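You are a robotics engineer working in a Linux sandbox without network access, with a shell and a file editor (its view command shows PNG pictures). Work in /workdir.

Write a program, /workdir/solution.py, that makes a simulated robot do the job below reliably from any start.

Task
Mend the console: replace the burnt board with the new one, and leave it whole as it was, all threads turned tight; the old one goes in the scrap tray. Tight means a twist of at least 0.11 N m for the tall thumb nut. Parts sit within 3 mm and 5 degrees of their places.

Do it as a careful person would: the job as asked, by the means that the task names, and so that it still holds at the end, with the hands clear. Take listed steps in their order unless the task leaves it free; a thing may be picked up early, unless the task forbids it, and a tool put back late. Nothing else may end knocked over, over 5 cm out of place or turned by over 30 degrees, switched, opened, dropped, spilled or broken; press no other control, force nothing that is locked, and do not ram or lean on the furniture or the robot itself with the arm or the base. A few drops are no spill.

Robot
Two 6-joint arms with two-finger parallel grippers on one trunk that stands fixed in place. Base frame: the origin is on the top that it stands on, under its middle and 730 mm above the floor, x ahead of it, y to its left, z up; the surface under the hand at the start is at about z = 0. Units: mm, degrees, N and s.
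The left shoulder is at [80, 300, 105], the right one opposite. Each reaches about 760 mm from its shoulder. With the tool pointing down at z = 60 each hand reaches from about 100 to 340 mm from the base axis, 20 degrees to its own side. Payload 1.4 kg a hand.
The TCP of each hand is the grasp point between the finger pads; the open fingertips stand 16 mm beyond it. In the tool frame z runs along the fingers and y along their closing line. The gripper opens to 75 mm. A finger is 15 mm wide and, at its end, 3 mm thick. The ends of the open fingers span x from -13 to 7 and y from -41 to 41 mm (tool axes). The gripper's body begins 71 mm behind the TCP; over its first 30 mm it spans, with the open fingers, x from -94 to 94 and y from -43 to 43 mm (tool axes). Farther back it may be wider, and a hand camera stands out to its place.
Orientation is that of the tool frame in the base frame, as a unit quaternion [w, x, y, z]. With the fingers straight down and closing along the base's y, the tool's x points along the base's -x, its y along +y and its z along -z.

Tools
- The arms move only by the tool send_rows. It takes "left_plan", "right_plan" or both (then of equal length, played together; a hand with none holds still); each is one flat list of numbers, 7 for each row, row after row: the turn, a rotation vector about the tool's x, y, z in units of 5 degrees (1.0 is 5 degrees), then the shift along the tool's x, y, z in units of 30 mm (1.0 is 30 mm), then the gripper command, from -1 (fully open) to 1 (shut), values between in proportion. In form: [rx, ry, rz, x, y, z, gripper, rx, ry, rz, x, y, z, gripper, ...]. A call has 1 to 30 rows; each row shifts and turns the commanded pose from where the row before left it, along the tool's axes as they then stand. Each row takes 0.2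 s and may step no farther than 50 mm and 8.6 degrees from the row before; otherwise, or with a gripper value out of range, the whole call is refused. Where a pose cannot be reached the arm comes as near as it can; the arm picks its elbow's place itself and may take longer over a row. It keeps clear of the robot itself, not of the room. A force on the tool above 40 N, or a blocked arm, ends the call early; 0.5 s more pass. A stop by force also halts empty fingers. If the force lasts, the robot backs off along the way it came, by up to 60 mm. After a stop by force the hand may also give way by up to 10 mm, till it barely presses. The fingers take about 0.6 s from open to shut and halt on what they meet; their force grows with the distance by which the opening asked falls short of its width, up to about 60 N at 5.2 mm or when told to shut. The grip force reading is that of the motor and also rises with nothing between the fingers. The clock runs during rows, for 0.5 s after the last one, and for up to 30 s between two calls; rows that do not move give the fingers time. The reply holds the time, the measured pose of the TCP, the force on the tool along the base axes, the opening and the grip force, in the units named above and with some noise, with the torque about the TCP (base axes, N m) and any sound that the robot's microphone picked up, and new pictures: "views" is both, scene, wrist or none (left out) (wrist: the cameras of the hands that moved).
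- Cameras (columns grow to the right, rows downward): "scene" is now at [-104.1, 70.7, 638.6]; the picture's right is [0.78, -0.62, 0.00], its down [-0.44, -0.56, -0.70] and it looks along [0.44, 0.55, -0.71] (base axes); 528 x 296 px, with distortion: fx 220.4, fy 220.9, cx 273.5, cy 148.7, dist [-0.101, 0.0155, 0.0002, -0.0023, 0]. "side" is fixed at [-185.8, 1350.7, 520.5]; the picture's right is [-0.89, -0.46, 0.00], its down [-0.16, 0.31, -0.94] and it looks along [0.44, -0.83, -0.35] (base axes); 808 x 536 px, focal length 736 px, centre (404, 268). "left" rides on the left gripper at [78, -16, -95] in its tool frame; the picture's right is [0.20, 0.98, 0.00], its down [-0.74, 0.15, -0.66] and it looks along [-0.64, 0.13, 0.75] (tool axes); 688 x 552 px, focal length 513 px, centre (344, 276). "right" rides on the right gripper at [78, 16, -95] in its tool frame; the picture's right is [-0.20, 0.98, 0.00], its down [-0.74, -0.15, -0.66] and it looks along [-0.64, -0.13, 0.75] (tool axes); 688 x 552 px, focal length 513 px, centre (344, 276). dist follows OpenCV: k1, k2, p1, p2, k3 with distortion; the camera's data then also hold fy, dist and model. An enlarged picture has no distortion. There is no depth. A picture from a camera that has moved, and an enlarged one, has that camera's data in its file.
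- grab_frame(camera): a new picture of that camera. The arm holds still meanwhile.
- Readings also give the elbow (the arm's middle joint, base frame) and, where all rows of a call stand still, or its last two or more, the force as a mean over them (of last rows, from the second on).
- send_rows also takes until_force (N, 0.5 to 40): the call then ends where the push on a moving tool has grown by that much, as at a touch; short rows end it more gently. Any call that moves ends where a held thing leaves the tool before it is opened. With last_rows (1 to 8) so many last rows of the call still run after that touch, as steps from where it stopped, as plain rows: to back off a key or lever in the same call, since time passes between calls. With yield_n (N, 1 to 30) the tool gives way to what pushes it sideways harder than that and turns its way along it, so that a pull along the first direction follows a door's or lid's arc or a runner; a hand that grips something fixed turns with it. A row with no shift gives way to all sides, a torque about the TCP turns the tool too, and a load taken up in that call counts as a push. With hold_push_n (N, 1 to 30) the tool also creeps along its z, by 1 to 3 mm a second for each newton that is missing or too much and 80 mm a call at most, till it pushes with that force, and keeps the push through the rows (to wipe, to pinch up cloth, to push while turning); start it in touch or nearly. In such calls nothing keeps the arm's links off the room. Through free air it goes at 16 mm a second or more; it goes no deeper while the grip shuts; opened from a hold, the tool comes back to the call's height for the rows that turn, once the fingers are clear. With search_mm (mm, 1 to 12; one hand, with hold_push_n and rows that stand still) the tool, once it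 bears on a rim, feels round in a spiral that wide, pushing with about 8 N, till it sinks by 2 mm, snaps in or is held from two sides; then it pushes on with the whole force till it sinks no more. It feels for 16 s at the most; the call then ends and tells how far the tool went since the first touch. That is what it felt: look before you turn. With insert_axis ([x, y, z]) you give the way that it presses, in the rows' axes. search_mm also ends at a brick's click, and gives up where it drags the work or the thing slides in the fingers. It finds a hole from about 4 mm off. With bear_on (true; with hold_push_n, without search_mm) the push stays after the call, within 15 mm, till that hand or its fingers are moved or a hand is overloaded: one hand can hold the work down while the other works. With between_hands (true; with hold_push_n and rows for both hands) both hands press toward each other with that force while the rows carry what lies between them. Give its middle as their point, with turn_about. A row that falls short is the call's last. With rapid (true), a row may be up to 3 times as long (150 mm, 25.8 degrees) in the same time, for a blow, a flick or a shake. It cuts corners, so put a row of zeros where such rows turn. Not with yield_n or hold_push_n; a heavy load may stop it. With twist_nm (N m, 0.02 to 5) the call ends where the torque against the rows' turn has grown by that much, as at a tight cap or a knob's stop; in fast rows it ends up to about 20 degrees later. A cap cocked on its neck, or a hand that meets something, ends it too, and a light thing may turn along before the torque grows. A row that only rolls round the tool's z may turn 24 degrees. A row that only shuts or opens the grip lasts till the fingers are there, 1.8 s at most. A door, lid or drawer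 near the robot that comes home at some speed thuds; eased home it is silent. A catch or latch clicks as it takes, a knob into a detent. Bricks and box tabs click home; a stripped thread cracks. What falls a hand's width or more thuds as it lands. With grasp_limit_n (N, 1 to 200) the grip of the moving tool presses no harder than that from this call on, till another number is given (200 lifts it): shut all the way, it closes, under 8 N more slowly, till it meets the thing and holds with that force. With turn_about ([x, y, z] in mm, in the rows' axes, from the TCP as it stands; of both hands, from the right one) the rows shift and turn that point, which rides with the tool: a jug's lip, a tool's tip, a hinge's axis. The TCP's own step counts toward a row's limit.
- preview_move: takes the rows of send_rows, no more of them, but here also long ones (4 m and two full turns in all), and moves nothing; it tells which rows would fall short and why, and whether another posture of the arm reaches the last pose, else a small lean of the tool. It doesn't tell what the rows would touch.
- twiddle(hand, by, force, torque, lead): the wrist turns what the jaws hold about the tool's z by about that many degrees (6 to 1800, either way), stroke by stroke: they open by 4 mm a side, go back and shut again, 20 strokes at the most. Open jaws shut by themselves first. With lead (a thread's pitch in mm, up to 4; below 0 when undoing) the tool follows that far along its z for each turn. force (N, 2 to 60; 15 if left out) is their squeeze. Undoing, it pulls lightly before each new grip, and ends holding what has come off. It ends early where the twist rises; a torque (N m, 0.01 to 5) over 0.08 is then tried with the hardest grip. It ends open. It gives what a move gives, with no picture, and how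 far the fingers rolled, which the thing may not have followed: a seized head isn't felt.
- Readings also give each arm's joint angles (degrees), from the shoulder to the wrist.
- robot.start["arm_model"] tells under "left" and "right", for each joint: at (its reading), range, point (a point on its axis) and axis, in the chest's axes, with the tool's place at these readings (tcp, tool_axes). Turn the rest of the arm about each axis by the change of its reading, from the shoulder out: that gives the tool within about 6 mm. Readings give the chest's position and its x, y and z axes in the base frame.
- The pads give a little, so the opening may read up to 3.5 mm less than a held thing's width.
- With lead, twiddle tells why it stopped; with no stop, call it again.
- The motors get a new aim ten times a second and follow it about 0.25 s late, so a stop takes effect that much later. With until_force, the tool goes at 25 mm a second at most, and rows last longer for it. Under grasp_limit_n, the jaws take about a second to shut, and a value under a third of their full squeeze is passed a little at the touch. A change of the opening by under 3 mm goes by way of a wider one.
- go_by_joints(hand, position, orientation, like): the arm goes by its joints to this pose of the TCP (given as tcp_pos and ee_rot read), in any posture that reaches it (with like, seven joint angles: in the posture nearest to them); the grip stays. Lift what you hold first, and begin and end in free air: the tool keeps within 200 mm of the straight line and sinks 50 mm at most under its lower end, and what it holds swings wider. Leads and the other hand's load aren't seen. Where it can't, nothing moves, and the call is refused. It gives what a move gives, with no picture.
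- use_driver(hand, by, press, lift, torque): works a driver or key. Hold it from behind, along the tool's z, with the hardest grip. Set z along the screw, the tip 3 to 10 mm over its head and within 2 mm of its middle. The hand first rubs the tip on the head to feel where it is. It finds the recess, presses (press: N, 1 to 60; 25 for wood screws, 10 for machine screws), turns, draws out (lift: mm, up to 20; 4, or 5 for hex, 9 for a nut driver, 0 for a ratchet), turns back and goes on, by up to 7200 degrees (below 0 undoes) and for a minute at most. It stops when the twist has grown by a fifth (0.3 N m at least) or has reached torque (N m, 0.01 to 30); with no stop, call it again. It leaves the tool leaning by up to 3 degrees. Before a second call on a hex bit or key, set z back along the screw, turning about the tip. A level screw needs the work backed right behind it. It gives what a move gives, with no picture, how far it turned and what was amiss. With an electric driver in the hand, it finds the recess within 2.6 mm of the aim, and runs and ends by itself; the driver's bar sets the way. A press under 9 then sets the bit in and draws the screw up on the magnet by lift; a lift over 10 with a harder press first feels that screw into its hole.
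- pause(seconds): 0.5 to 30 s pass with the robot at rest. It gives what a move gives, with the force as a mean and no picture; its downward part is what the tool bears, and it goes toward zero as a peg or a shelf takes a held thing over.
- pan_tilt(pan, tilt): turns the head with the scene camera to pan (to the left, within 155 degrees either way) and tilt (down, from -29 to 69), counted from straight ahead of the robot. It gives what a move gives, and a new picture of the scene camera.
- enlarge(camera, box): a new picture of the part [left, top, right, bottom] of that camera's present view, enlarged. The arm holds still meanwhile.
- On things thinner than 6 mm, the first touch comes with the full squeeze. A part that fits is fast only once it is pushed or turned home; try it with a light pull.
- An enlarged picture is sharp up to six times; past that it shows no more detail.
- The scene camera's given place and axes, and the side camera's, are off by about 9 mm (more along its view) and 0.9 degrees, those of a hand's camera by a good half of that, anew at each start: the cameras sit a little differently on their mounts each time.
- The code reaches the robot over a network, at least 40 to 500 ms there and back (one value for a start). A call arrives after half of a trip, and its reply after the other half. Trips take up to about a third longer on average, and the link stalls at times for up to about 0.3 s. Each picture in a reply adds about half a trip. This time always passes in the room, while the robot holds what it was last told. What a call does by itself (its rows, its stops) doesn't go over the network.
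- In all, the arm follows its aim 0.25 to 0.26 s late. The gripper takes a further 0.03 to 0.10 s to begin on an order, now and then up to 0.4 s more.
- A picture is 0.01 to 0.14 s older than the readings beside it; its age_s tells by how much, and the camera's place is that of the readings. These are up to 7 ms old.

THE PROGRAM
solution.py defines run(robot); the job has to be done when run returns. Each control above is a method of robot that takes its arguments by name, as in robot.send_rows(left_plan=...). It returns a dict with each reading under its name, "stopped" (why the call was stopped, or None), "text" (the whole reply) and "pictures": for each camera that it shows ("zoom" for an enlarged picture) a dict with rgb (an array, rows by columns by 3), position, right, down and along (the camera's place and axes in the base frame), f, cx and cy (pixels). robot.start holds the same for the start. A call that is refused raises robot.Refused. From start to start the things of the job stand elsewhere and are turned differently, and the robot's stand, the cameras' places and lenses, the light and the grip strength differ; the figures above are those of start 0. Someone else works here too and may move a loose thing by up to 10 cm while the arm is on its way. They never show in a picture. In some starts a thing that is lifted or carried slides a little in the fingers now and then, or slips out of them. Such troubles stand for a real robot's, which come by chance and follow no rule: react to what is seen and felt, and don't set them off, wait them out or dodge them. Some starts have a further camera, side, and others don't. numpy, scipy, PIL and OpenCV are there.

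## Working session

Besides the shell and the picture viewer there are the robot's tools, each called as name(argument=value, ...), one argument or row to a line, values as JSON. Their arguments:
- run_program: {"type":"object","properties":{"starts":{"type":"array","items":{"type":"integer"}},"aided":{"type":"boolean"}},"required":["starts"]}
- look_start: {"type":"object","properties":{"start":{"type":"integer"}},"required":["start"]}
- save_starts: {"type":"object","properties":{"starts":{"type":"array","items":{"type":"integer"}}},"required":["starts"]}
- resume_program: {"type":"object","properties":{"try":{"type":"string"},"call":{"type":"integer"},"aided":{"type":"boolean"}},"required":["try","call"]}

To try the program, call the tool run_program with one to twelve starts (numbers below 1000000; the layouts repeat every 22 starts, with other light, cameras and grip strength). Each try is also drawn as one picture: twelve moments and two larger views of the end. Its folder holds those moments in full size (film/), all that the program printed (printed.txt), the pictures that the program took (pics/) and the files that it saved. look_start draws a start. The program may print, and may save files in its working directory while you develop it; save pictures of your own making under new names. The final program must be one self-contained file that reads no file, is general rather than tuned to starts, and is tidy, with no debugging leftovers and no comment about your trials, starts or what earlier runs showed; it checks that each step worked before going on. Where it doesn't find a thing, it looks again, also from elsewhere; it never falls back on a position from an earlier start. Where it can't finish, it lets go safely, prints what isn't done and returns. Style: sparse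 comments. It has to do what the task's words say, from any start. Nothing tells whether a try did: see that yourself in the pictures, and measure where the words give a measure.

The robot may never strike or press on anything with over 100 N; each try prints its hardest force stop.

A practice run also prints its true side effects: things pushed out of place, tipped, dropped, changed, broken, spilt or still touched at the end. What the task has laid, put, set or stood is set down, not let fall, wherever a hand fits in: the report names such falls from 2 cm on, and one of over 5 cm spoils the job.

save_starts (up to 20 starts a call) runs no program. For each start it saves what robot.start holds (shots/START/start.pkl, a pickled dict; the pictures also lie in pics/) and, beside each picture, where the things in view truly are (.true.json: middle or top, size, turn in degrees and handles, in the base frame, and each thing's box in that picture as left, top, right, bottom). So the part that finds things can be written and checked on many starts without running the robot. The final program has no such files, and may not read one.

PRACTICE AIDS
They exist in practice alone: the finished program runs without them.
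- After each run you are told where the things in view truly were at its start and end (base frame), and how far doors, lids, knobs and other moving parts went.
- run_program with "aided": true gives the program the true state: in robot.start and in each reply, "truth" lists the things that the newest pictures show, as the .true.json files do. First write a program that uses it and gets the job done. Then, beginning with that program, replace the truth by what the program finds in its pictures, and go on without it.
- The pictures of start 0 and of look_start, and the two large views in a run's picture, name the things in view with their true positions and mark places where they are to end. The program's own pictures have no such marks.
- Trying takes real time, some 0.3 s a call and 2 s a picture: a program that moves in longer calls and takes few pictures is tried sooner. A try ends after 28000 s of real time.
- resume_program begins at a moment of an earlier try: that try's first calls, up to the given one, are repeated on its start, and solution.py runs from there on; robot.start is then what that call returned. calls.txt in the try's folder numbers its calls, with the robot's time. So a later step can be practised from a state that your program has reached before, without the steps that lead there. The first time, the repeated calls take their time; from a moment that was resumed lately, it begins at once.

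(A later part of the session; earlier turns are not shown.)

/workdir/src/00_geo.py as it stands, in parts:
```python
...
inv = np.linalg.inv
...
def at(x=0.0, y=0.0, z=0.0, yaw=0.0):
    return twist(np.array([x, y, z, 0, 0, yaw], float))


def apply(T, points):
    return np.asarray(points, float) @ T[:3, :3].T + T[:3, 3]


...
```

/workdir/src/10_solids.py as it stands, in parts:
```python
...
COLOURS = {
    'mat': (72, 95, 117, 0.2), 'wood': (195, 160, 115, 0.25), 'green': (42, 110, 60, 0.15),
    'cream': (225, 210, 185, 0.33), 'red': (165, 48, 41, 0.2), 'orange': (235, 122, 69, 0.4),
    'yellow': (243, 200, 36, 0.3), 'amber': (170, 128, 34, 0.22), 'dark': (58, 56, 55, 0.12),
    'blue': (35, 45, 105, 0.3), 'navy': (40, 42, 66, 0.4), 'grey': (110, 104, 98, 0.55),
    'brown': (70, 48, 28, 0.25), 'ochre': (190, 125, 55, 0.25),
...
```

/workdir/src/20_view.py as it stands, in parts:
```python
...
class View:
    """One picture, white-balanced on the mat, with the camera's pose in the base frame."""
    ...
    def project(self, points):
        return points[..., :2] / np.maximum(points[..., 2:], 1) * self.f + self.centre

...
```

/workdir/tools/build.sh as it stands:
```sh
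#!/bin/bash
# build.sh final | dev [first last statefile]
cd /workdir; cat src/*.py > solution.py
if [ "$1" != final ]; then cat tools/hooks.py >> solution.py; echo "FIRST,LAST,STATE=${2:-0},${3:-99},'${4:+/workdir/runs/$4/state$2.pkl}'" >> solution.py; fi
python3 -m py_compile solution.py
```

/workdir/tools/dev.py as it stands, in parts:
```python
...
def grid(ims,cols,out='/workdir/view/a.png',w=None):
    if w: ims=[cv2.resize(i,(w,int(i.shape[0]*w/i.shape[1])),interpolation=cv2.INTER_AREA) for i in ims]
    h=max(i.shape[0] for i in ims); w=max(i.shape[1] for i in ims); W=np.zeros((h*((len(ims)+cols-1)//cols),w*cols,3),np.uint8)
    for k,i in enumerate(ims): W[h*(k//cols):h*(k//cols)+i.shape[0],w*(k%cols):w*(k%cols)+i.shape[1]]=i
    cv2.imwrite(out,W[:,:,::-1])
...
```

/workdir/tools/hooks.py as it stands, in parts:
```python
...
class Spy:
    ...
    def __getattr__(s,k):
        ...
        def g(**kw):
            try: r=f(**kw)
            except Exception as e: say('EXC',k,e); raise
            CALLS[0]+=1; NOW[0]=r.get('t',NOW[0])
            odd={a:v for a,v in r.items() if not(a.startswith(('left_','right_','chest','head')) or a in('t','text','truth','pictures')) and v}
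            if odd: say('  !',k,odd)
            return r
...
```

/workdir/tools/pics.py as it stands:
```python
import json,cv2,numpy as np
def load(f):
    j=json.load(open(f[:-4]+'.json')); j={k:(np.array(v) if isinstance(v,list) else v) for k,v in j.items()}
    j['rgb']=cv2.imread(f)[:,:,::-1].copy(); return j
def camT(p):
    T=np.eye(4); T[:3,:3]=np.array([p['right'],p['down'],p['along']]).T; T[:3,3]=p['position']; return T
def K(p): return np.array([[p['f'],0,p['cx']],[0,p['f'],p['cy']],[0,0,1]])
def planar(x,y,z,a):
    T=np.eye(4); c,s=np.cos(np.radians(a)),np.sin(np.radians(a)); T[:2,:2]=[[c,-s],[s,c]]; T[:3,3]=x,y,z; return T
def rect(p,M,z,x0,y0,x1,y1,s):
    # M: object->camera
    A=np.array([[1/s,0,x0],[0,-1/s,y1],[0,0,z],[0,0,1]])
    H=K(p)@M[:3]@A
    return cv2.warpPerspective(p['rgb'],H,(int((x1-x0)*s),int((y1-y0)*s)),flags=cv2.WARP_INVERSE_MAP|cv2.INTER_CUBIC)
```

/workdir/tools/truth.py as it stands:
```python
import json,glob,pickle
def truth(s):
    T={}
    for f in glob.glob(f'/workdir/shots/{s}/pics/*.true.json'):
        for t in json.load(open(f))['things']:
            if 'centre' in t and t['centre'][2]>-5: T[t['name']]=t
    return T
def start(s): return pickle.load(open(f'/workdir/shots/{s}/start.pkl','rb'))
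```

run_program(
  starts=[0,1,5,9,12,14,15,20],
)

```text
start 0: the program ran to its end; ended at 37 s after 20 calls; force stops 0; side effects: none; picture: runs/015_start0/film.png
truly, at the start (base frame, mm): console base middle [401.0, 313.0, 21.0], turned -91.0 degrees; new board middle [389.0, 117.0, 14.0], turned -124.0 degrees; top shell middle [401.0, 313.0, 47.0], turned -91.0 degrees; game cartridge middle [425.0, 312.0, 57.0], turned -91.0 degrees; scrap tray top [267.0, 598.0, 10.0], turned -91.0 degrees; project mat middle [342.0, 361.0, 6.0], turned -91.0 degrees; orange t-shirt middle [436.0, -117.0, 32.0], its own corners (two of the hem, then the upper outer ends) [[440.0, -196.0, 1.0], [432.0, -124.0, 1.0], [534.0, -68.0, 1.0], [359.0, -172.0, 1.0]], the middle of its top edge [458.0, -33.0, 5.0], 20% lying open; console leaflet middle [625.0, 384.0, 133.0], turned -89.0 degrees; scrap tray middle [267.0, 598.0, 17.0], turned -91.0 degrees; project mat middle [395.0, 280.0, -247.0], turned -90.0 degrees
truly, at the end (base frame, mm): console base middle [401.0, 313.0, 21.0], turned -91.0 degrees; new board middle [389.0, 117.0, 14.0], turned -124.0 degrees; top shell middle [401.0, 313.0, 47.0], turned -91.0 degrees; game cartridge middle [425.0, 312.0, 57.0], turned -91.0 degrees; scrap tray top [267.0, 598.0, 10.0], turned -91.0 degrees; scrap tray middle [267.0, 598.0, 17.0], turned -91.0 degrees; orange t-shirt middle [436.0, -117.0, 32.0], its own corners (two of the hem, then the upper outer ends) [[440.0, -196.0, 1.0], [432.0, -124.0, 1.0], [534.0, -68.0, 1.0], [359.0, -172.0, 1.0]], the middle of its top edge [458.0, -33.0, 5.0], 20% lying open; project mat middle [342.0, 361.0, 6.0], turned -91.0 degrees; console leaflet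 middle [625.0, 384.0, 133.0], turned -89.0 degrees
   0.0 c0 STEP 0 find the parts
   3.3 c4  mount [ 3.4 -2.8  6.   0.2  0.3 -0. ]
   6.5 c6   spot top shell [425.  278.9  29.9   3.2] 0.57
   6.5 c6   spot new board [ 386.2  108.2    6.  -126.9] 0.54
   6.5 c6   spot scrap tray None 0
  10.2 c8   spot top shell [ 432.4  329.8   30.  -178.6] 0.61
  10.2 c8   spot new board [ 388.9  106.8    6.  -117. ] 0.54
  10.2 c8   spot scrap tray [ 235.6  601.3    6.  -121.4] 0.64
  15.4 c9   ! send_rows {"left joints allow a turn about the tool's z of": [120.0, -120.0]}
  15.4 c9     mv go 15 [101.9  52.7 148.9 -80.2   0.1  -0.2] err [-1.5 -1.1 -1.1  0.2  0.1 -0.2] F [ 0.8 -2.6  1.3] M 0.05 gap 75.0
  17.2 c11   spot top shell [470.3  17.7  30.    6.7] 0.59
  17.2 c11   spot new board [ 83.4 300.2   6.  164.3] 0.45
  17.2 c11   spot scrap tray None 0
  20.6 c13   spot top shell [ 400.3  821.6   30.  -132.5] 0.59
  20.6 c13   spot new board [ 216.1  151.2    6.  -108. ] 0.45
  20.6 c13   spot scrap tray [267.4 604.5   6.   96.7] 0.68
  27.5 c14   ! send_rows {"left joints allow a turn about the tool's z of": [120.0, -120.0]}
  27.5 c14     mv go 24 [179.2 516.9 151.7  59.    0.6  -0.8] err [-5.8  0.4  1.7  0.8  0.6 -1. ] F [ 0.4  0.9 -0.1] M -0.05 gap 75.0
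  29.4 c16   spot top shell [395.3 300.3  30.  -91.5] 0.69
  29.4 c16   spot new board [ 382.1  108.2    6.  -117.3] 0.51
  29.4 c16   spot scrap tray [  14.8  -73.3    6.  -101.7] 0.48
  33.1 c18   spot top shell [403.  303.4  30.  -90.4] 0.73
  33.1 c18   spot new board [399.4 104.8   6.  -78. ] 0.48
  33.1 c18   spot scrap tray [162.2 153.    6.  -55.6] 0.48
  36.4 c20 STEP 1 plan
  36.4 c20  spot for top shell [ 60. 580.   0. -90.]
  36.4 c20 END

start 1: the program ran to its end; ended at 41 s after 18 calls; force stops 0; side effects: none; picture: runs/015_start1/film.png
truly, at the start (base frame, mm): console base middle [351.0, 295.0, 21.0], turned -132.0 degrees; new board middle [444.0, 133.0, 14.0], turned -73.0 degrees; top shell middle [351.0, 295.0, 47.0], turned -132.0 degrees; game cartridge middle [369.0, 278.0, 57.0], turned -132.0 degrees; scrap tray top [312.0, 520.0, 10.0], turned 107.0 degrees; project mat middle [355.0, 362.0, 6.0], turned -89.0 degrees; orange t-shirt middle [436.0, -117.0, 32.0], its own corners (two of the hem, then the upper outer ends) [[440.0, -196.0, 1.0], [432.0, -124.0, 1.0], [534.0, -68.0, 1.0], [359.0, -172.0, 1.0]], the middle of its top edge [458.0, -33.0, 5.0], 20% lying open; console leaflet middle [646.0, 349.0, 133.0], turned -89.0 degrees; scrap tray middle [312.0, 520.0, 17.0], turned 107.0 degrees
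truly, at the end (base frame, mm): console base middle [351.0, 295.0, 21.0], turned -132.0 degrees; new board middle [444.0, 133.0, 14.0], turned -73.0 degrees; top shell middle [351.0, 295.0, 47.0], turned -132.0 degrees; game cartridge middle [369.0, 278.0, 57.0], turned -132.0 degrees; scrap tray top [312.0, 520.0, 10.0], turned 107.0 degrees; scrap tray middle [312.0, 520.0, 17.0], turned 107.0 degrees; orange t-shirt middle [436.0, -117.0, 32.0], its own corners (two of the hem, then the upper outer ends) [[440.0, -196.0, 1.0], [432.0, -124.0, 1.0], [534.0, -68.0, 1.0], [359.0, -172.0, 1.0]], the middle of its top edge [458.0, -33.0, 5.0], 20% lying open; project mat middle [355.0, 362.0, 6.0], turned -89.0 degrees
   0.0 c0 STEP 0 find the parts
   1.2 c2  mount [-1.1 -5.7 -9.  -0.  -0.  -0.3]
   4.8 c4   spot top shell [ 354.8  305.4   30.  -132.7] 0.83
   4.8 c4   spot new board [444.5 148.4   6.  -65.8] 0.5
   4.8 c4   spot scrap tray None 0
   8.7 c6   spot top shell [ 345.2  308.    30.  -133.5] 0.81
   8.7 c6   spot new board [431.1 145.4   6.  -83.1] 0.54
   8.7 c6   spot scrap tray [124.5 214.4   6.  161.7] 0.46
  14.9 c7   ! send_rows {"left joints allow a turn about the tool's z of": [120.0, -120.0]}
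  14.9 c7     mv go 15 [102.2  53.2 147.6 -80.7   0.1   0.1] err [-1.2 -0.7 -2.4 -0.1  0.1 -0.7] F [ 0.  -1.9  1.2] M -0.01 gap 75.0
  17.0 c9   spot top shell [433.5  36.5  30.    2.5] 0.6
  17.0 c9   spot new board [  30.5 -187.     6.   168.7] 0.44
  17.0 c9   spot scrap tray None 0
  21.7 c11   spot top shell [512.2 869.8  30.  -46.3] 0.64
  21.7 c11   spot new board [ 28.4 334.5   6.  145.7] 0.48
  21.7 c11   spot scrap tray [101.8 219.2   6.  123. ] 0.48
  29.5 c12   ! send_rows {"left joints allow a turn about the tool's z of": [120.0, -120.0]}
  29.5 c12     mv go 24 [184.  519.9 149.3  61.3   1.2  -0.1] err [-1.   3.3 -0.7  0.1  1.2  1.3] F [ 0.   0.  -0.8] M 0.01 gap 75.0
  31.6 c14   spot top shell [ 356.7  307.1   30.  -132.6] 0.78
  31.6 c14   spot new board [446.  148.5   6.  -60.8] 0.53
  31.6 c14   spot scrap tray None 0
  35.7 c16   spot top shell [ 344.8  307.7   30.  -130.6] 0.78
  35.7 c16   spot new board [429.1 147.3   6.1 -60.5] 0.54
  35.7 c16   spot scrap tray [301.8 520.    6.   96.2] 0.78
  39.5 c18 STEP 1 plan
  39.5 c18  spot for top shell [ 60. 600.   0. -90.]
  39.5 c18 END

start 5: the program ran to its end; ended at 33 s after 18 calls; force stops 0; side effects: none; picture: runs/015_start5/film.png
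truly, at the start (base frame, mm): console base middle [333.0, 244.0, 21.0], turned -129.0 degrees; new board middle [343.0, -94.0, 14.0], turned -5.0 degrees; top shell middle [333.0, 244.0, 47.0], turned -129.0 degrees; game cartridge middle [352.0, 229.0, 57.0], turned -129.0 degrees; scrap tray top [229.0, 501.0, 10.0], turned -91.0 degrees; orange t-shirt middle [386.0, -217.0, 32.0], its own corners (two of the hem, then the upper outer ends) [[390.0, -296.0, 1.0], [382.0, -224.0, 1.0], [484.0, -168.0, 1.0], [309.0, -272.0, 1.0]], the middle of its top edge [408.0, -133.0, 5.0], 20% lying open; project mat middle [306.0, 265.0, 6.0], turned -91.0 degrees; console leaflet middle [585.0, 234.0, 133.0], turned -90.0 degrees; scrap tray middle [229.0, 501.0, 17.0], turned -91.0 degrees
truly, at the end (base frame, mm): console base middle [333.0, 244.0, 21.0], turned -129.0 degrees; new board middle [343.0, -94.0, 14.0], turned -5.0 degrees; top shell middle [333.0, 244.0, 47.0], turned -129.0 degrees; game cartridge middle [352.0, 229.0, 57.0], turned -129.0 degrees; scrap tray top [229.0, 501.0, 10.0], turned -91.0 degrees; orange t-shirt middle [386.0, -217.0, 32.0], its own corners (two of the hem, then the upper outer ends) [[390.0, -296.0, 1.0], [382.0, -224.0, 1.0], [484.0, -168.0, 1.0], [309.0, -272.0, 1.0]], the middle of its top edge [408.0, -133.0, 5.0], 20% lying open; scrap tray middle [229.0, 501.0, 17.0], turned -91.0 degrees; project mat middle [306.0, 265.0, 6.0], turned -91.0 degrees
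   0.0 c0 STEP 0 find the parts
   1.0 c2  mount [-0.9 -1.7 -4.9 -0.2  0.1  0.6]
   3.8 c4   spot top shell [ 322.9  238.7   30.  -131.5] 0.74
   3.8 c4   spot new board [333.4 -96.3   6.  -47.2] 0.48
   3.8 c4   spot scrap tray [ 59.7  77.6   6.  -12.2] 0.48
   6.9 c6   spot top shell [ 320.   232.2   30.  -131.1] 0.71
   6.9 c6   spot new board [ 507.8  877.     6.  -105. ] 0.48
   6.9 c6   spot scrap tray [ 228.2  493.4    6.  -167.9] 0.77
  12.1 c7   ! send_rows {"left joints allow a turn about the tool's z of": [120.0, -120.0]}
  12.1 c7     mv go 15 [101.7  54.5 149.1 -80.2   0.3   0. ] err [-1.7  0.6 -0.9 -0.   0.3 -0.2] F [ 0.2 -2.7  1.6] M 0.03 gap 74.9
  13.8 c9   spot top shell [412.5 -42.7  30.   36. ] 0.54
  13.8 c9   spot new board [117.1 -47.4   6.  164.6] 0.45
  13.8 c9   spot scrap tray None 0
  17.2 c11   spot top shell [392.4 807.7  30.  -23.3] 0.64
  17.2 c11   spot new board [ 86.  348.7   6.  -62.7] 0.47
  17.2 c11   spot scrap tray [109.8 267.1   6.  -53.9] 0.49
  23.9 c12   ! send_rows {"left joints allow a turn about the tool's z of": [120.0, -120.0]}
  23.9 c12     mv go 24 [181.2 520.4 150.5  59.1   1.2  -0.5] err [-3.8  3.8  0.5  0.5  1.2 -0.9] F [-1.2 -0.9 -0.8] M -0.02 gap 74.9
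  25.6 c14   spot top shell [ 321.1  241.5   30.  -127.3] 0.71
  25.6 c14   spot new board [327.7 -94.3   6.   -4.9] 0.52
  25.6 c14   spot scrap tray [371.3 312.1   6.  -30.5] 0.49
  29.1 c16   spot top shell [ 325.6  236.8   30.  -133.1] 0.68
  29.1 c16   spot new board [ 71.9 354.9   6.  -62.3] 0.47
  29.1 c16   spot scrap tray [257.5 446.9   6.    1.5] 0.58
  32.3 c18 STEP 1 plan
Stopped: there is no room for the top shell. Not done: plan.
  32.3 c18 END

start 9: the program ran to its end; ended at 37 s after 18 calls; force stops 0; side effects: none; picture: runs/015_start9/film.png
truly, at the start (base frame, mm): console base middle [399.0, 325.0, 21.0], turned -90.0 degrees; new board middle [333.0, -13.0, 14.0], turned -30.0 degrees; top shell middle [399.0, 325.0, 47.0], turned -90.0 degrees; game cartridge middle [423.0, 325.0, 57.0], turned -90.0 degrees; scrap tray top [254.0, 434.0, 10.0], turned -88.0 degrees; orange t-shirt middle [436.0, -267.0, 32.0], its own corners (two of the hem, then the upper outer ends) [[440.0, -346.0, 1.0], [432.0, -274.0, 1.0], [534.0, -218.0, 1.0], [359.0, -322.0, 1.0]], the middle of its top edge [458.0, -183.0, 5.0], 20% lying open; project mat middle [342.0, 202.0, 6.0], turned -88.0 degrees; scrap tray middle [254.0, 434.0, 17.0], turned -88.0 degrees; console leaflet middle [634.0, 292.0, 133.0], turned -88.0 degrees
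truly, at the end (base frame, mm): console base middle [399.0, 325.0, 21.0], turned -90.0 degrees; new board middle [333.0, -13.0, 14.0], turned -30.0 degrees; top shell middle [399.0, 325.0, 47.0], turned -90.0 degrees; game cartridge middle [423.0, 325.0, 57.0], turned -90.0 degrees; scrap tray top [254.0, 434.0, 10.0], turned -88.0 degrees; orange t-shirt middle [436.0, -267.0, 32.0], its own corners (two of the hem, then the upper outer ends) [[440.0, -346.0, 1.0], [432.0, -274.0, 1.0], [534.0, -218.0, 1.0], [359.0, -322.0, 1.0]], the middle of its top edge [458.0, -183.0, 5.0], 20% lying open; scrap tray middle [254.0, 434.0, 17.0], turned -88.0 degrees; project mat middle [342.0, 202.0, 6.0], turned -88.0 degrees
   0.0 c0 STEP 0 find the parts
   1.1 c2  mount [-1.3 -0.5  4.7 -0.3  0.1 -0.5]
   4.2 c4   spot top shell [409.4 339.6  30.  -90.8] 0.62
   4.2 c4   spot new board [340.7  -7.7   6.  -27.1] 0.51
   4.2 c4   spot scrap tray None 0
   7.8 c6   spot top shell [406.5 333.9  30.  -92.4] 0.76
   7.8 c6   spot new board [ 43.7 364.5   6.  146.4] 0.48
   7.8 c6   spot scrap tray [157.9 250.1   6.  -13.6] 0.47
  13.4 c7   ! send_rows {"left joints allow a turn about the tool's z of": [120.0, -120.0]}
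  13.4 c7     mv go 15 [101.9  53.3 148.7 -80.1   0.2   0.3] err [-1.5 -0.5 -1.3 -0.3  0.2 -0.1] F [ 0.4 -2.8  1.4] M 0.04 gap 75.0
  15.3 c9   spot top shell [382.  -95.2  30.   23.5] 0.57
  15.3 c9   spot new board [  75.7 -215.1    6.   104.8] 0.47
  15.3 c9   spot scrap tray [  38.9 -209.7    6.    70.2] 0.49
  19.5 c11   spot top shell [314.4 876.7  30.  -44.7] 0.62
  19.5 c11   spot new board None 0
  19.5 c11   spot scrap tray [ 47.8 309.9   6.  -58.1] 0.51
  27.2 c12   ! send_rows {"left joints allow a turn about the tool's z of": [120.0, -120.0]}
  27.2 c12     mv go 24 [182.2 520.1 151.8  58.9   1.1  -0.6] err [-2.8  3.6  1.8  0.5  1.1 -1.1] F [ 0.  -0.7 -0.6] M -0.04 gap 75.0
  29.1 c14   spot top shell [406.1 339.3  30.  -87.1] 0.6
  29.1 c14   spot new board [341.5  -6.4   6.  -29.4] 0.53
  29.1 c14   spot scrap tray [  65.5   51.9    6.  -101. ] 0.49
  32.9 c16   spot top shell [406.2 331.7  30.  -91.9] 0.78
  32.9 c16   spot new board [ 38.9 371.4   6.  148.4] 0.48
  32.9 c16   spot scrap tray [255.  440.7   6.  -90.1] 0.91
  36.1 c18 STEP 1 plan
Stopped: there is no room for the top shell. Not done: plan.
  36.1 c18 END

start 12: the program ran to its end; ended at 30 s after 16 calls; force stops 0; side effects: none; picture: runs/015_start12/film.png
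truly, at the start (base frame, mm): console base middle [304.0, 219.0, 21.0], turned -100.0 degrees; new board middle [312.0, -113.0, 14.0], turned -99.0 degrees; top shell middle [304.0, 219.0, 47.0], turned -100.0 degrees; game cartridge middle [328.0, 215.0, 57.0], turned -100.0 degrees; scrap tray top [285.0, 405.0, 10.0], turned -90.0 degrees; orange t-shirt middle [436.0, -317.0, 32.0], its own corners (two of the hem, then the upper outer ends) [[440.0, -396.0, 1.0], [432.0, -324.0, 1.0], [534.0, -268.0, 1.0], [359.0, -372.0, 1.0]], the middle of its top edge [458.0, -233.0, 5.0], 20% lying open; project mat middle [365.0, 170.0, 6.0], turned -90.0 degrees; scrap tray middle [285.0, 405.0, 17.0], turned -90.0 degrees; console leaflet middle [644.0, 177.0, 133.0], turned -89.0 degrees
truly, at the end (base frame, mm): console base middle [304.0, 219.0, 21.0], turned -100.0 degrees; new board middle [312.0, -113.0, 14.0], turned -99.0 degrees; top shell middle [304.0, 219.0, 47.0], turned -100.0 degrees; game cartridge middle [328.0, 215.0, 57.0], turned -100.0 degrees; scrap tray top [285.0, 405.0, 10.0], turned -90.0 degrees; orange t-shirt middle [436.0, -317.0, 32.0], its own corners (two of the hem, then the upper outer ends) [[440.0, -396.0, 1.0], [432.0, -324.0, 1.0], [534.0, -268.0, 1.0], [359.0, -372.0, 1.0]], the middle of its top edge [458.0, -233.0, 5.0], 20% lying open; scrap tray middle [285.0, 405.0, 17.0], turned -90.0 degrees; project mat middle [365.0, 170.0, 6.0], turned -90.0 degrees
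   0.0 c0 STEP 0 find the parts
   1.0 c2  mount [-0.1 -7.6  6.  -0.4  0.  -0.5]
   3.7 c4   spot top shell [325.5 235.   30.  -99.2] 0.79
   3.7 c4   spot new board None 0
   3.7 c4   spot scrap tray [304.2 419.4   6.  -95. ] 0.7
   7.2 c6   spot top shell [321.5 236.8  30.  -99. ] 0.79
   7.2 c6   spot new board [ 41.9 316.9   6.  164.6] 0.46
   7.2 c6   spot scrap tray [ 304.8  412.7    6.  -108.6] 0.69
  12.2 c7   ! send_rows {"left joints allow a turn about the tool's z of": [120.0, -120.0]}
  12.2 c7     mv go 15 [102.8  51.9 149.1 -81.    0.3   0.7] err [-0.6 -1.9 -0.9 -0.7  0.3 -1. ] F [ 0.8 -2.1  0.9] M -0.03 gap 75.1
  14.0 c9   spot top shell [520.2  51.7  30.   -3. ] 0.6
  14.0 c9   spot new board [  32.6 -196.9    6.   168.1] 0.45
  14.0 c9   spot scrap tray [315.1 350.5   6.  130.9] 0.45
  17.2 c11   spot top shell [515.4 856.4  30.  -29.6] 0.66
  17.2 c11   spot new board [206.5 166.1   6.  -48.1] 0.45
  17.2 c11   spot scrap tray [304.3 381.8   6.  -58. ] 0.53
  23.9 c12   ! send_rows {"left joints allow a turn about the tool's z of": [120.0, -120.0]}
  23.9 c12     mv go 24 [181.5 517.5 149.6  61.4   1.3  -0.2] err [-3.5  1.  -0.4  0.2  1.3  1.4] F [-0.7 -1.8 -1.5] M -0.03 gap 75.1
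  25.8 c14   spot top shell [325.2 234.5  30.  -99.4] 0.81
  25.8 c14   spot new board [  27.7 -231.5    6.   167. ] 0.45
  25.8 c14   spot scrap tray [320.4 356.8   6.  134.4] 0.5
  29.1 c16   spot top shell [320.3 236.1  30.  -99.4] 0.79
  29.1 c16   spot new board [ 59.5 311.3   6.  153.5] 0.46
  29.1 c16   spot scrap tray [298.1 428.3   6.   90.2] 0.85
Stopped: the new board is nowhere to be seen. Not done: find the parts, plan.
  29.1 c16 END

start 14: the program ran to its end; ended at 39 s after 22 calls; force stops 0; side effects: none; picture: runs/015_start14/film.png
truly, at the start (base frame, mm): console base middle [390.0, 235.0, 21.0], turned -114.0 degrees; new board middle [241.0, 268.0, 14.0], turned 155.0 degrees; top shell middle [390.0, 235.0, 47.0], turned -114.0 degrees; game cartridge middle [411.0, 225.0, 57.0], turned -114.0 degrees; scrap tray top [257.0, 467.0, 10.0], turned 79.0 degrees; project mat middle [365.0, 370.0, 6.0], turned -90.0 degrees; orange t-shirt middle [436.0, -117.0, 32.0], its own corners (two of the hem, then the upper outer ends) [[440.0, -196.0, 1.0], [432.0, -124.0, 1.0], [534.0, -68.0, 1.0], [359.0, -172.0, 1.0]], the middle of its top edge [458.0, -33.0, 5.0], 20% lying open; console leaflet middle [647.0, 277.0, 133.0], turned -90.0 degrees; scrap tray middle [257.0, 467.0, 17.0], turned 79.0 degrees
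truly, at the end (base frame, mm): console base middle [390.0, 235.0, 21.0], turned -114.0 degrees; new board middle [241.0, 268.0, 14.0], turned 155.0 degrees; top shell middle [390.0, 235.0, 47.0], turned -114.0 degrees; game cartridge middle [411.0, 225.0, 57.0], turned -114.0 degrees; scrap tray top [257.0, 467.0, 10.0], turned 79.0 degrees; scrap tray middle [257.0, 467.0, 17.0], turned 79.0 degrees; orange t-shirt middle [436.0, -117.0, 32.0], its own corners (two of the hem, then the upper outer ends) [[440.0, -196.0, 1.0], [432.0, -124.0, 1.0], [534.0, -68.0, 1.0], [359.0, -172.0, 1.0]], the middle of its top edge [458.0, -33.0, 5.0], 20% lying open; project mat middle [365.0, 370.0, 6.0], turned -90.0 degrees
   0.0 c0 STEP 0 find the parts
   6.2 c6  mount [-4.3  0.1  9.5 -0.4  0.1  0.2]
   9.2 c8   spot top shell [ 383.1  223.7   30.  -112.2] 0.73
   9.2 c8   spot new board [233.3 256.2   6.  152. ] 0.57
   9.2 c8   spot scrap tray None 0
  12.7 c10   spot top shell [ 405.6  217.6   30.  -111.6] 0.72
  12.7 c10   spot new board [251.4 251.    6.  151.7] 0.54
  12.7 c10   spot scrap tray [255.1 419.5   6.   19.7] 0.6
  17.9 c11   ! send_rows {"left joints allow a turn about the tool's z of": [120.0, -120.0]}
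  17.9 c11     mv go 15 [101.8  54.6 149.1 -80.1   0.3  -0.5] err [-1.6  0.8 -0.9  0.5  0.3 -0.1] F [0.4 1.5 0.7] M 0.01 gap 75.1
  19.7 c13   spot top shell [500.2   2.9  30.   14.7] 0.61
  19.7 c13   spot new board [231.1 255.9   6.  156.3] 0.52
  19.7 c13   spot scrap tray None 0
  23.1 c15   spot top shell [412.2 868.2  30.  -46.6] 0.67
  23.1 c15   spot new board [252.2 249.6   6.  160.6] 0.52
  23.1 c15   spot scrap tray [-26.4 363.    6.  -51.3] 0.5
  30.4 c16   ! send_rows {"left joints allow a turn about the tool's z of": [120.0, -120.0]}
  30.4 c16     mv go 24 [181.6 520.3 149.7  60.2   0.8  -1. ] err [-3.4  3.8 -0.3  1.   0.8  0.2] F [1.6 1.2 0.5] M 0.01 gap 75.1
  32.2 c18   spot top shell [ 378.6  222.6   30.  -113.5] 0.71
  32.2 c18   spot new board [231.  257.1   6.  144.8] 0.53
  32.2 c18   spot scrap tray None 0
  35.6 c20   spot top shell [ 404.6  216.    30.  -112.4] 0.72
  35.6 c20   spot new board [252.2 250.2   6.  155. ] 0.54
  35.6 c20   spot scrap tray [ 277.7  450.4    6.  -109.7] 0.78
  38.6 c22 STEP 1 plan
  38.6 c22  spot for top shell [ 60. 580.   0. -90.]
  38.6 c22 END

start 15: the program ran to its end; ended at 31 s after 18 calls; force stops 0; side effects: none; picture: runs/015_start15/film.png
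truly, at the start (base frame, mm): console base middle [429.0, 298.0, 21.0], turned -86.0 degrees; new board middle [259.0, 167.0, 14.0], turned -51.0 degrees; top shell middle [429.0, 298.0, 47.0], turned -86.0 degrees; game cartridge middle [453.0, 300.0, 57.0], turned -86.0 degrees; scrap tray top [261.0, 324.0, 10.0], turned 74.0 degrees; orange t-shirt middle [436.0, -217.0, 32.0], its own corners (two of the hem, then the upper outer ends) [[440.0, -296.0, 1.0], [432.0, -224.0, 1.0], [534.0, -168.0, 1.0], [359.0, -272.0, 1.0]], the middle of its top edge [458.0, -133.0, 5.0], 20% lying open; project mat middle [358.0, 269.0, 6.0], turned -89.0 degrees; scrap tray middle [261.0, 324.0, 17.0], turned 74.0 degrees; console leaflet middle [634.0, 207.0, 133.0], turned -90.0 degrees
truly, at the end (base frame, mm): console base middle [429.0, 298.0, 21.0], turned -86.0 degrees; new board middle [259.0, 167.0, 14.0], turned -51.0 degrees; top shell middle [429.0, 298.0, 47.0], turned -86.0 degrees; game cartridge middle [453.0, 300.0, 57.0], turned -86.0 degrees; scrap tray top [261.0, 324.0, 10.0], turned 74.0 degrees; orange t-shirt middle [436.0, -217.0, 32.0], its own corners (two of the hem, then the upper outer ends) [[440.0, -296.0, 1.0], [432.0, -224.0, 1.0], [534.0, -168.0, 1.0], [359.0, -272.0, 1.0]], the middle of its top edge [458.0, -133.0, 5.0], 20% lying open; scrap tray middle [261.0, 324.0, 17.0], turned 74.0 degrees; project mat middle [358.0, 269.0, 6.0], turned -89.0 degrees
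   0.0 c0 STEP 0 find the parts
   1.0 c2  mount [-2.  -2.1 -2.3 -0.3  0.2 -0.2]
   3.5 c4   spot top shell [435.2 294.   30.  -86.3] 0.71
   3.5 c4   spot new board [266.3 160.3   6.  -58.9] 0.55
   3.5 c4   spot scrap tray [265.2 307.2   6.   81.4] 0.82
   6.5 c6   spot top shell [438.7 298.4  30.  -86.5] 0.7
   6.5 c6   spot new board [ 82.8 288.7   6.  156.4] 0.49
   6.5 c6   spot scrap tray [ 270.2  323.7    6.  -112.8] 0.85
  11.2 c7   ! send_rows {"left joints allow a turn about the tool's z of": [120.0, -120.0]}
  11.2 c7     mv go 15 [103.3  53.4 149.3 -81.2  -0.2   0.1] err [-0.1 -0.4 -0.7 -0.1 -0.2 -1.2] F [ 0.1 -3.   0.5] M 0.03 gap 74.9
  12.9 c9   spot top shell [446.7   7.2  30.    3.2] 0.59
  12.9 c9   spot new board [265.4 160.9   6.  -48.8] 0.49
  12.9 c9   spot scrap tray [265.  289.9   6.  133.6] 0.72
  16.5 c11   spot top shell [512.4 837.1  30.  -36.2] 0.61
  16.5 c11   spot new board [ 86.2 289.1   6.  151.9] 0.46
  16.5 c11   spot scrap tray [266.4 323.6   6.   70.3] 0.81
  23.3 c12   ! send_rows {"left joints allow a turn about the tool's z of": [120.0, -120.0]}
  23.3 c12     mv go 24 [184.6 514.9 150.3  61.3   0.1   0.2] err [-0.4 -1.6  0.3 -0.2  0.1  1.3] F [-0.8 -2.1 -0.5] M -0.01 gap 74.9
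  25.0 c14   spot top shell [435.  288.2  30.  -84.8] 0.69
  25.0 c14   spot new board [264.1 160.5   6.  -49.9] 0.56
  25.0 c14   spot scrap tray [ 266.5  313.6    6.  -110.3] 0.8
  28.3 c16   spot top shell [441.5 297.5  30.  -85.3] 0.74
  28.3 c16   spot new board [268.2 118.4   6.   54.8] 0.45
  28.3 c16   spot scrap tray [270.3 325.    6.   72.5] 0.89
  31.2 c18 STEP 1 plan
  31.2 c18  spot for top shell [ 380.   40.    6. -150.]
  31.2 c18 END

start 20: the program ran to its end; ended at 33 s after 18 calls; force stops 0; side effects: none; picture: runs/015_start20/film.png
truly, at the start (base frame, mm): console base middle [363.0, 229.0, 21.0], turned -88.0 degrees; new board middle [286.0, -108.0, 14.0], turned 85.0 degrees; top shell middle [363.0, 229.0, 47.0], turned -88.0 degrees; game cartridge middle [387.0, 230.0, 57.0], turned -88.0 degrees; scrap tray top [201.0, 244.0, 10.0], turned 108.0 degrees; orange t-shirt middle [386.0, -267.0, 32.0], its own corners (two of the hem, then the upper outer ends) [[390.0, -346.0, 1.0], [382.0, -274.0, 1.0], [484.0, -218.0, 1.0], [309.0, -322.0, 1.0]], the middle of its top edge [408.0, -183.0, 5.0], 20% lying open; project mat middle [310.0, 211.0, 6.0], turned -90.0 degrees; console leaflet middle [590.0, 201.0, 133.0], turned -91.0 degrees; scrap tray middle [201.0, 244.0, 17.0], turned 108.0 degrees
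truly, at the end (base frame, mm): console base middle [363.0, 229.0, 21.0], turned -88.0 degrees; new board middle [286.0, -108.0, 14.0], turned 85.0 degrees; top shell middle [363.0, 229.0, 47.0], turned -88.0 degrees; game cartridge middle [387.0, 230.0, 57.0], turned -88.0 degrees; scrap tray top [201.0, 244.0, 10.0], turned 108.0 degrees; orange t-shirt middle [386.0, -267.0, 32.0], its own corners (two of the hem, then the upper outer ends) [[390.0, -346.0, 1.0], [382.0, -274.0, 1.0], [484.0, -218.0, 1.0], [309.0, -322.0, 1.0]], the middle of its top edge [408.0, -183.0, 5.0], 20% lying open; scrap tray middle [201.0, 244.0, 17.0], turned 108.0 degrees; project mat middle [310.0, 211.0, 6.0], turned -90.0 degrees
   0.0 c0 STEP 0 find the parts
   1.0 c2  mount [ 3.5 -1.5 10.4 -0.2  0.1  0.5]
   3.5 c4   spot top shell [396.8 233.4  30.  -90.1] 0.8
   3.5 c4   spot new board [ 316.4 -120.5    6.    78.1] 0.56
   3.5 c4   spot scrap tray [226.9 246.5   6.  -71.4] 0.91
   6.9 c6   spot top shell [395.9 239.6  30.  -88.9] 0.73
   6.9 c6   spot new board [ 79.  336.3   6.  160.9] 0.48
   6.9 c6   spot scrap tray [229.1 260.4   6.  -69.6] 0.81
  12.2 c7   ! send_rows {"left joints allow a turn about the tool's z of": [120.0, -120.0]}
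  12.2 c7     mv go 15 [102.2  53.7 147.5 -80.2   0.2  -0.1] err [-1.1 -0.1 -2.5  0.1  0.2 -0.2] F [ 0.4 -2.5  1. ] M 0.04 gap 75.0
  14.0 c9   spot top shell [ 402.5 -124.    30.     8.2] 0.54
  14.0 c9   spot new board [ 90.2  67.8   6.  168.5] 0.44
  14.0 c9   spot scrap tray [226.8 240.9   6.  -73.8] 0.69
  17.4 c11   spot top shell [362.6 857.5  30.  -28.3] 0.6
  17.4 c11   spot new board [ 51.8 364.5   6.  144.9] 0.48
  17.4 c11   spot scrap tray [226.3 256.7   6.  -68. ] 0.74
  24.3 c12   ! send_rows {"left joints allow a turn about the tool's z of": [120.0, -120.0]}
  24.3 c12     mv go 24 [178.5 520.1 152.4  60.3   0.8  -1.1] err [-6.4  3.6  2.4  1.1  0.8  0.3] F [0.2 1.7 0.4] M 0.04 gap 75.0
  26.1 c14   spot top shell [397.  228.4  30.  -87.5] 0.72
  26.1 c14   spot new board [ 312.1 -120.8    6.    87.8] 0.54
  26.1 c14   spot scrap tray [225.8 238.7   6.  105.6] 0.84
  29.5 c16   spot top shell [398.  240.1  30.  -86.4] 0.69
  29.5 c16   spot new board [ 55.1 358.9   6.  146.7] 0.49
  29.5 c16   spot scrap tray [227.8 260.1   6.  -69.9] 0.79
  32.9 c18 STEP 1 plan
  32.9 c18  spot for top shell [360. 480.   6.   0.]
  32.9 c18 END
```

```bash
cd /workdir; export OMP_NUM_THREADS=1; sed -i "s|^def say.*|def say(*a): print(f'{NOW[0]:6.1f} c{CALLS[0]}',*a,file=open('log.txt','a'))|; s|'chest','head'))|'chest','head','left joints','right joints'))|" tools/hooks.py
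cat > tools/zooms.py <<'E'
exec(open('/workdir/tools/dev.py').read())
from truth import truth
def zooms(run,s): return sorted(glob.glob(f'/workdir/runs/{run}_start{s}/pics/*_zoom.png'))
def tp(s,name,z):
    t=truth(s%22)[name]; return at(*t['centre'][:2],z,t['yaw'])
E
cat > /tmp/z1.py <<'E'
exec(open('/workdir/tools/zooms.py').read())
ims=[]; pal=np.array([c[:3] for c in COLOURS.values()],float)
for s in (0,1,5,9,12,14,15,20):
    v=View(load(zooms('015',s)[0])); c=v.project(apply(inv(v.pose),tp(s,'new board',10)[:3,3])).astype(int)
    cl=(pal[v.likeness.argmax(0)]*v.likeness.max(0)[:,None]**.5).reshape(v.rgb.shape).astype(np.uint8)
    x,y=np.clip(c-45,0,v.size-90)
    ims+=[cv2.resize(i[y:y+90,x:x+90],None,fx=2.7,fy=2.7,interpolation=cv2.INTER_NEAREST) for i in (v.rgb,cl)]
grid(ims,8,'/tmp/a1.png'); ims=[]
for s,k in ((5,0),(5,3),(9,6),(12,0)):
    v=View(load(zooms('015',s)[k])); cl=(pal[v.likeness.argmax(0)]*v.likeness.max(0)[:,None]**.5).reshape(v.rgb.shape).astype(np.uint8); ims+=[v.rgb,cl]
grid(ims,4,'/tmp/a2.png',w=486)
cv2.imwrite('view/a.png',np.vstack([cv2.imread('/tmp/a1.png'),cv2.imread('/tmp/a2.png')]))
E
python3 /tmp/z1.py
```

```text
(no output)
```

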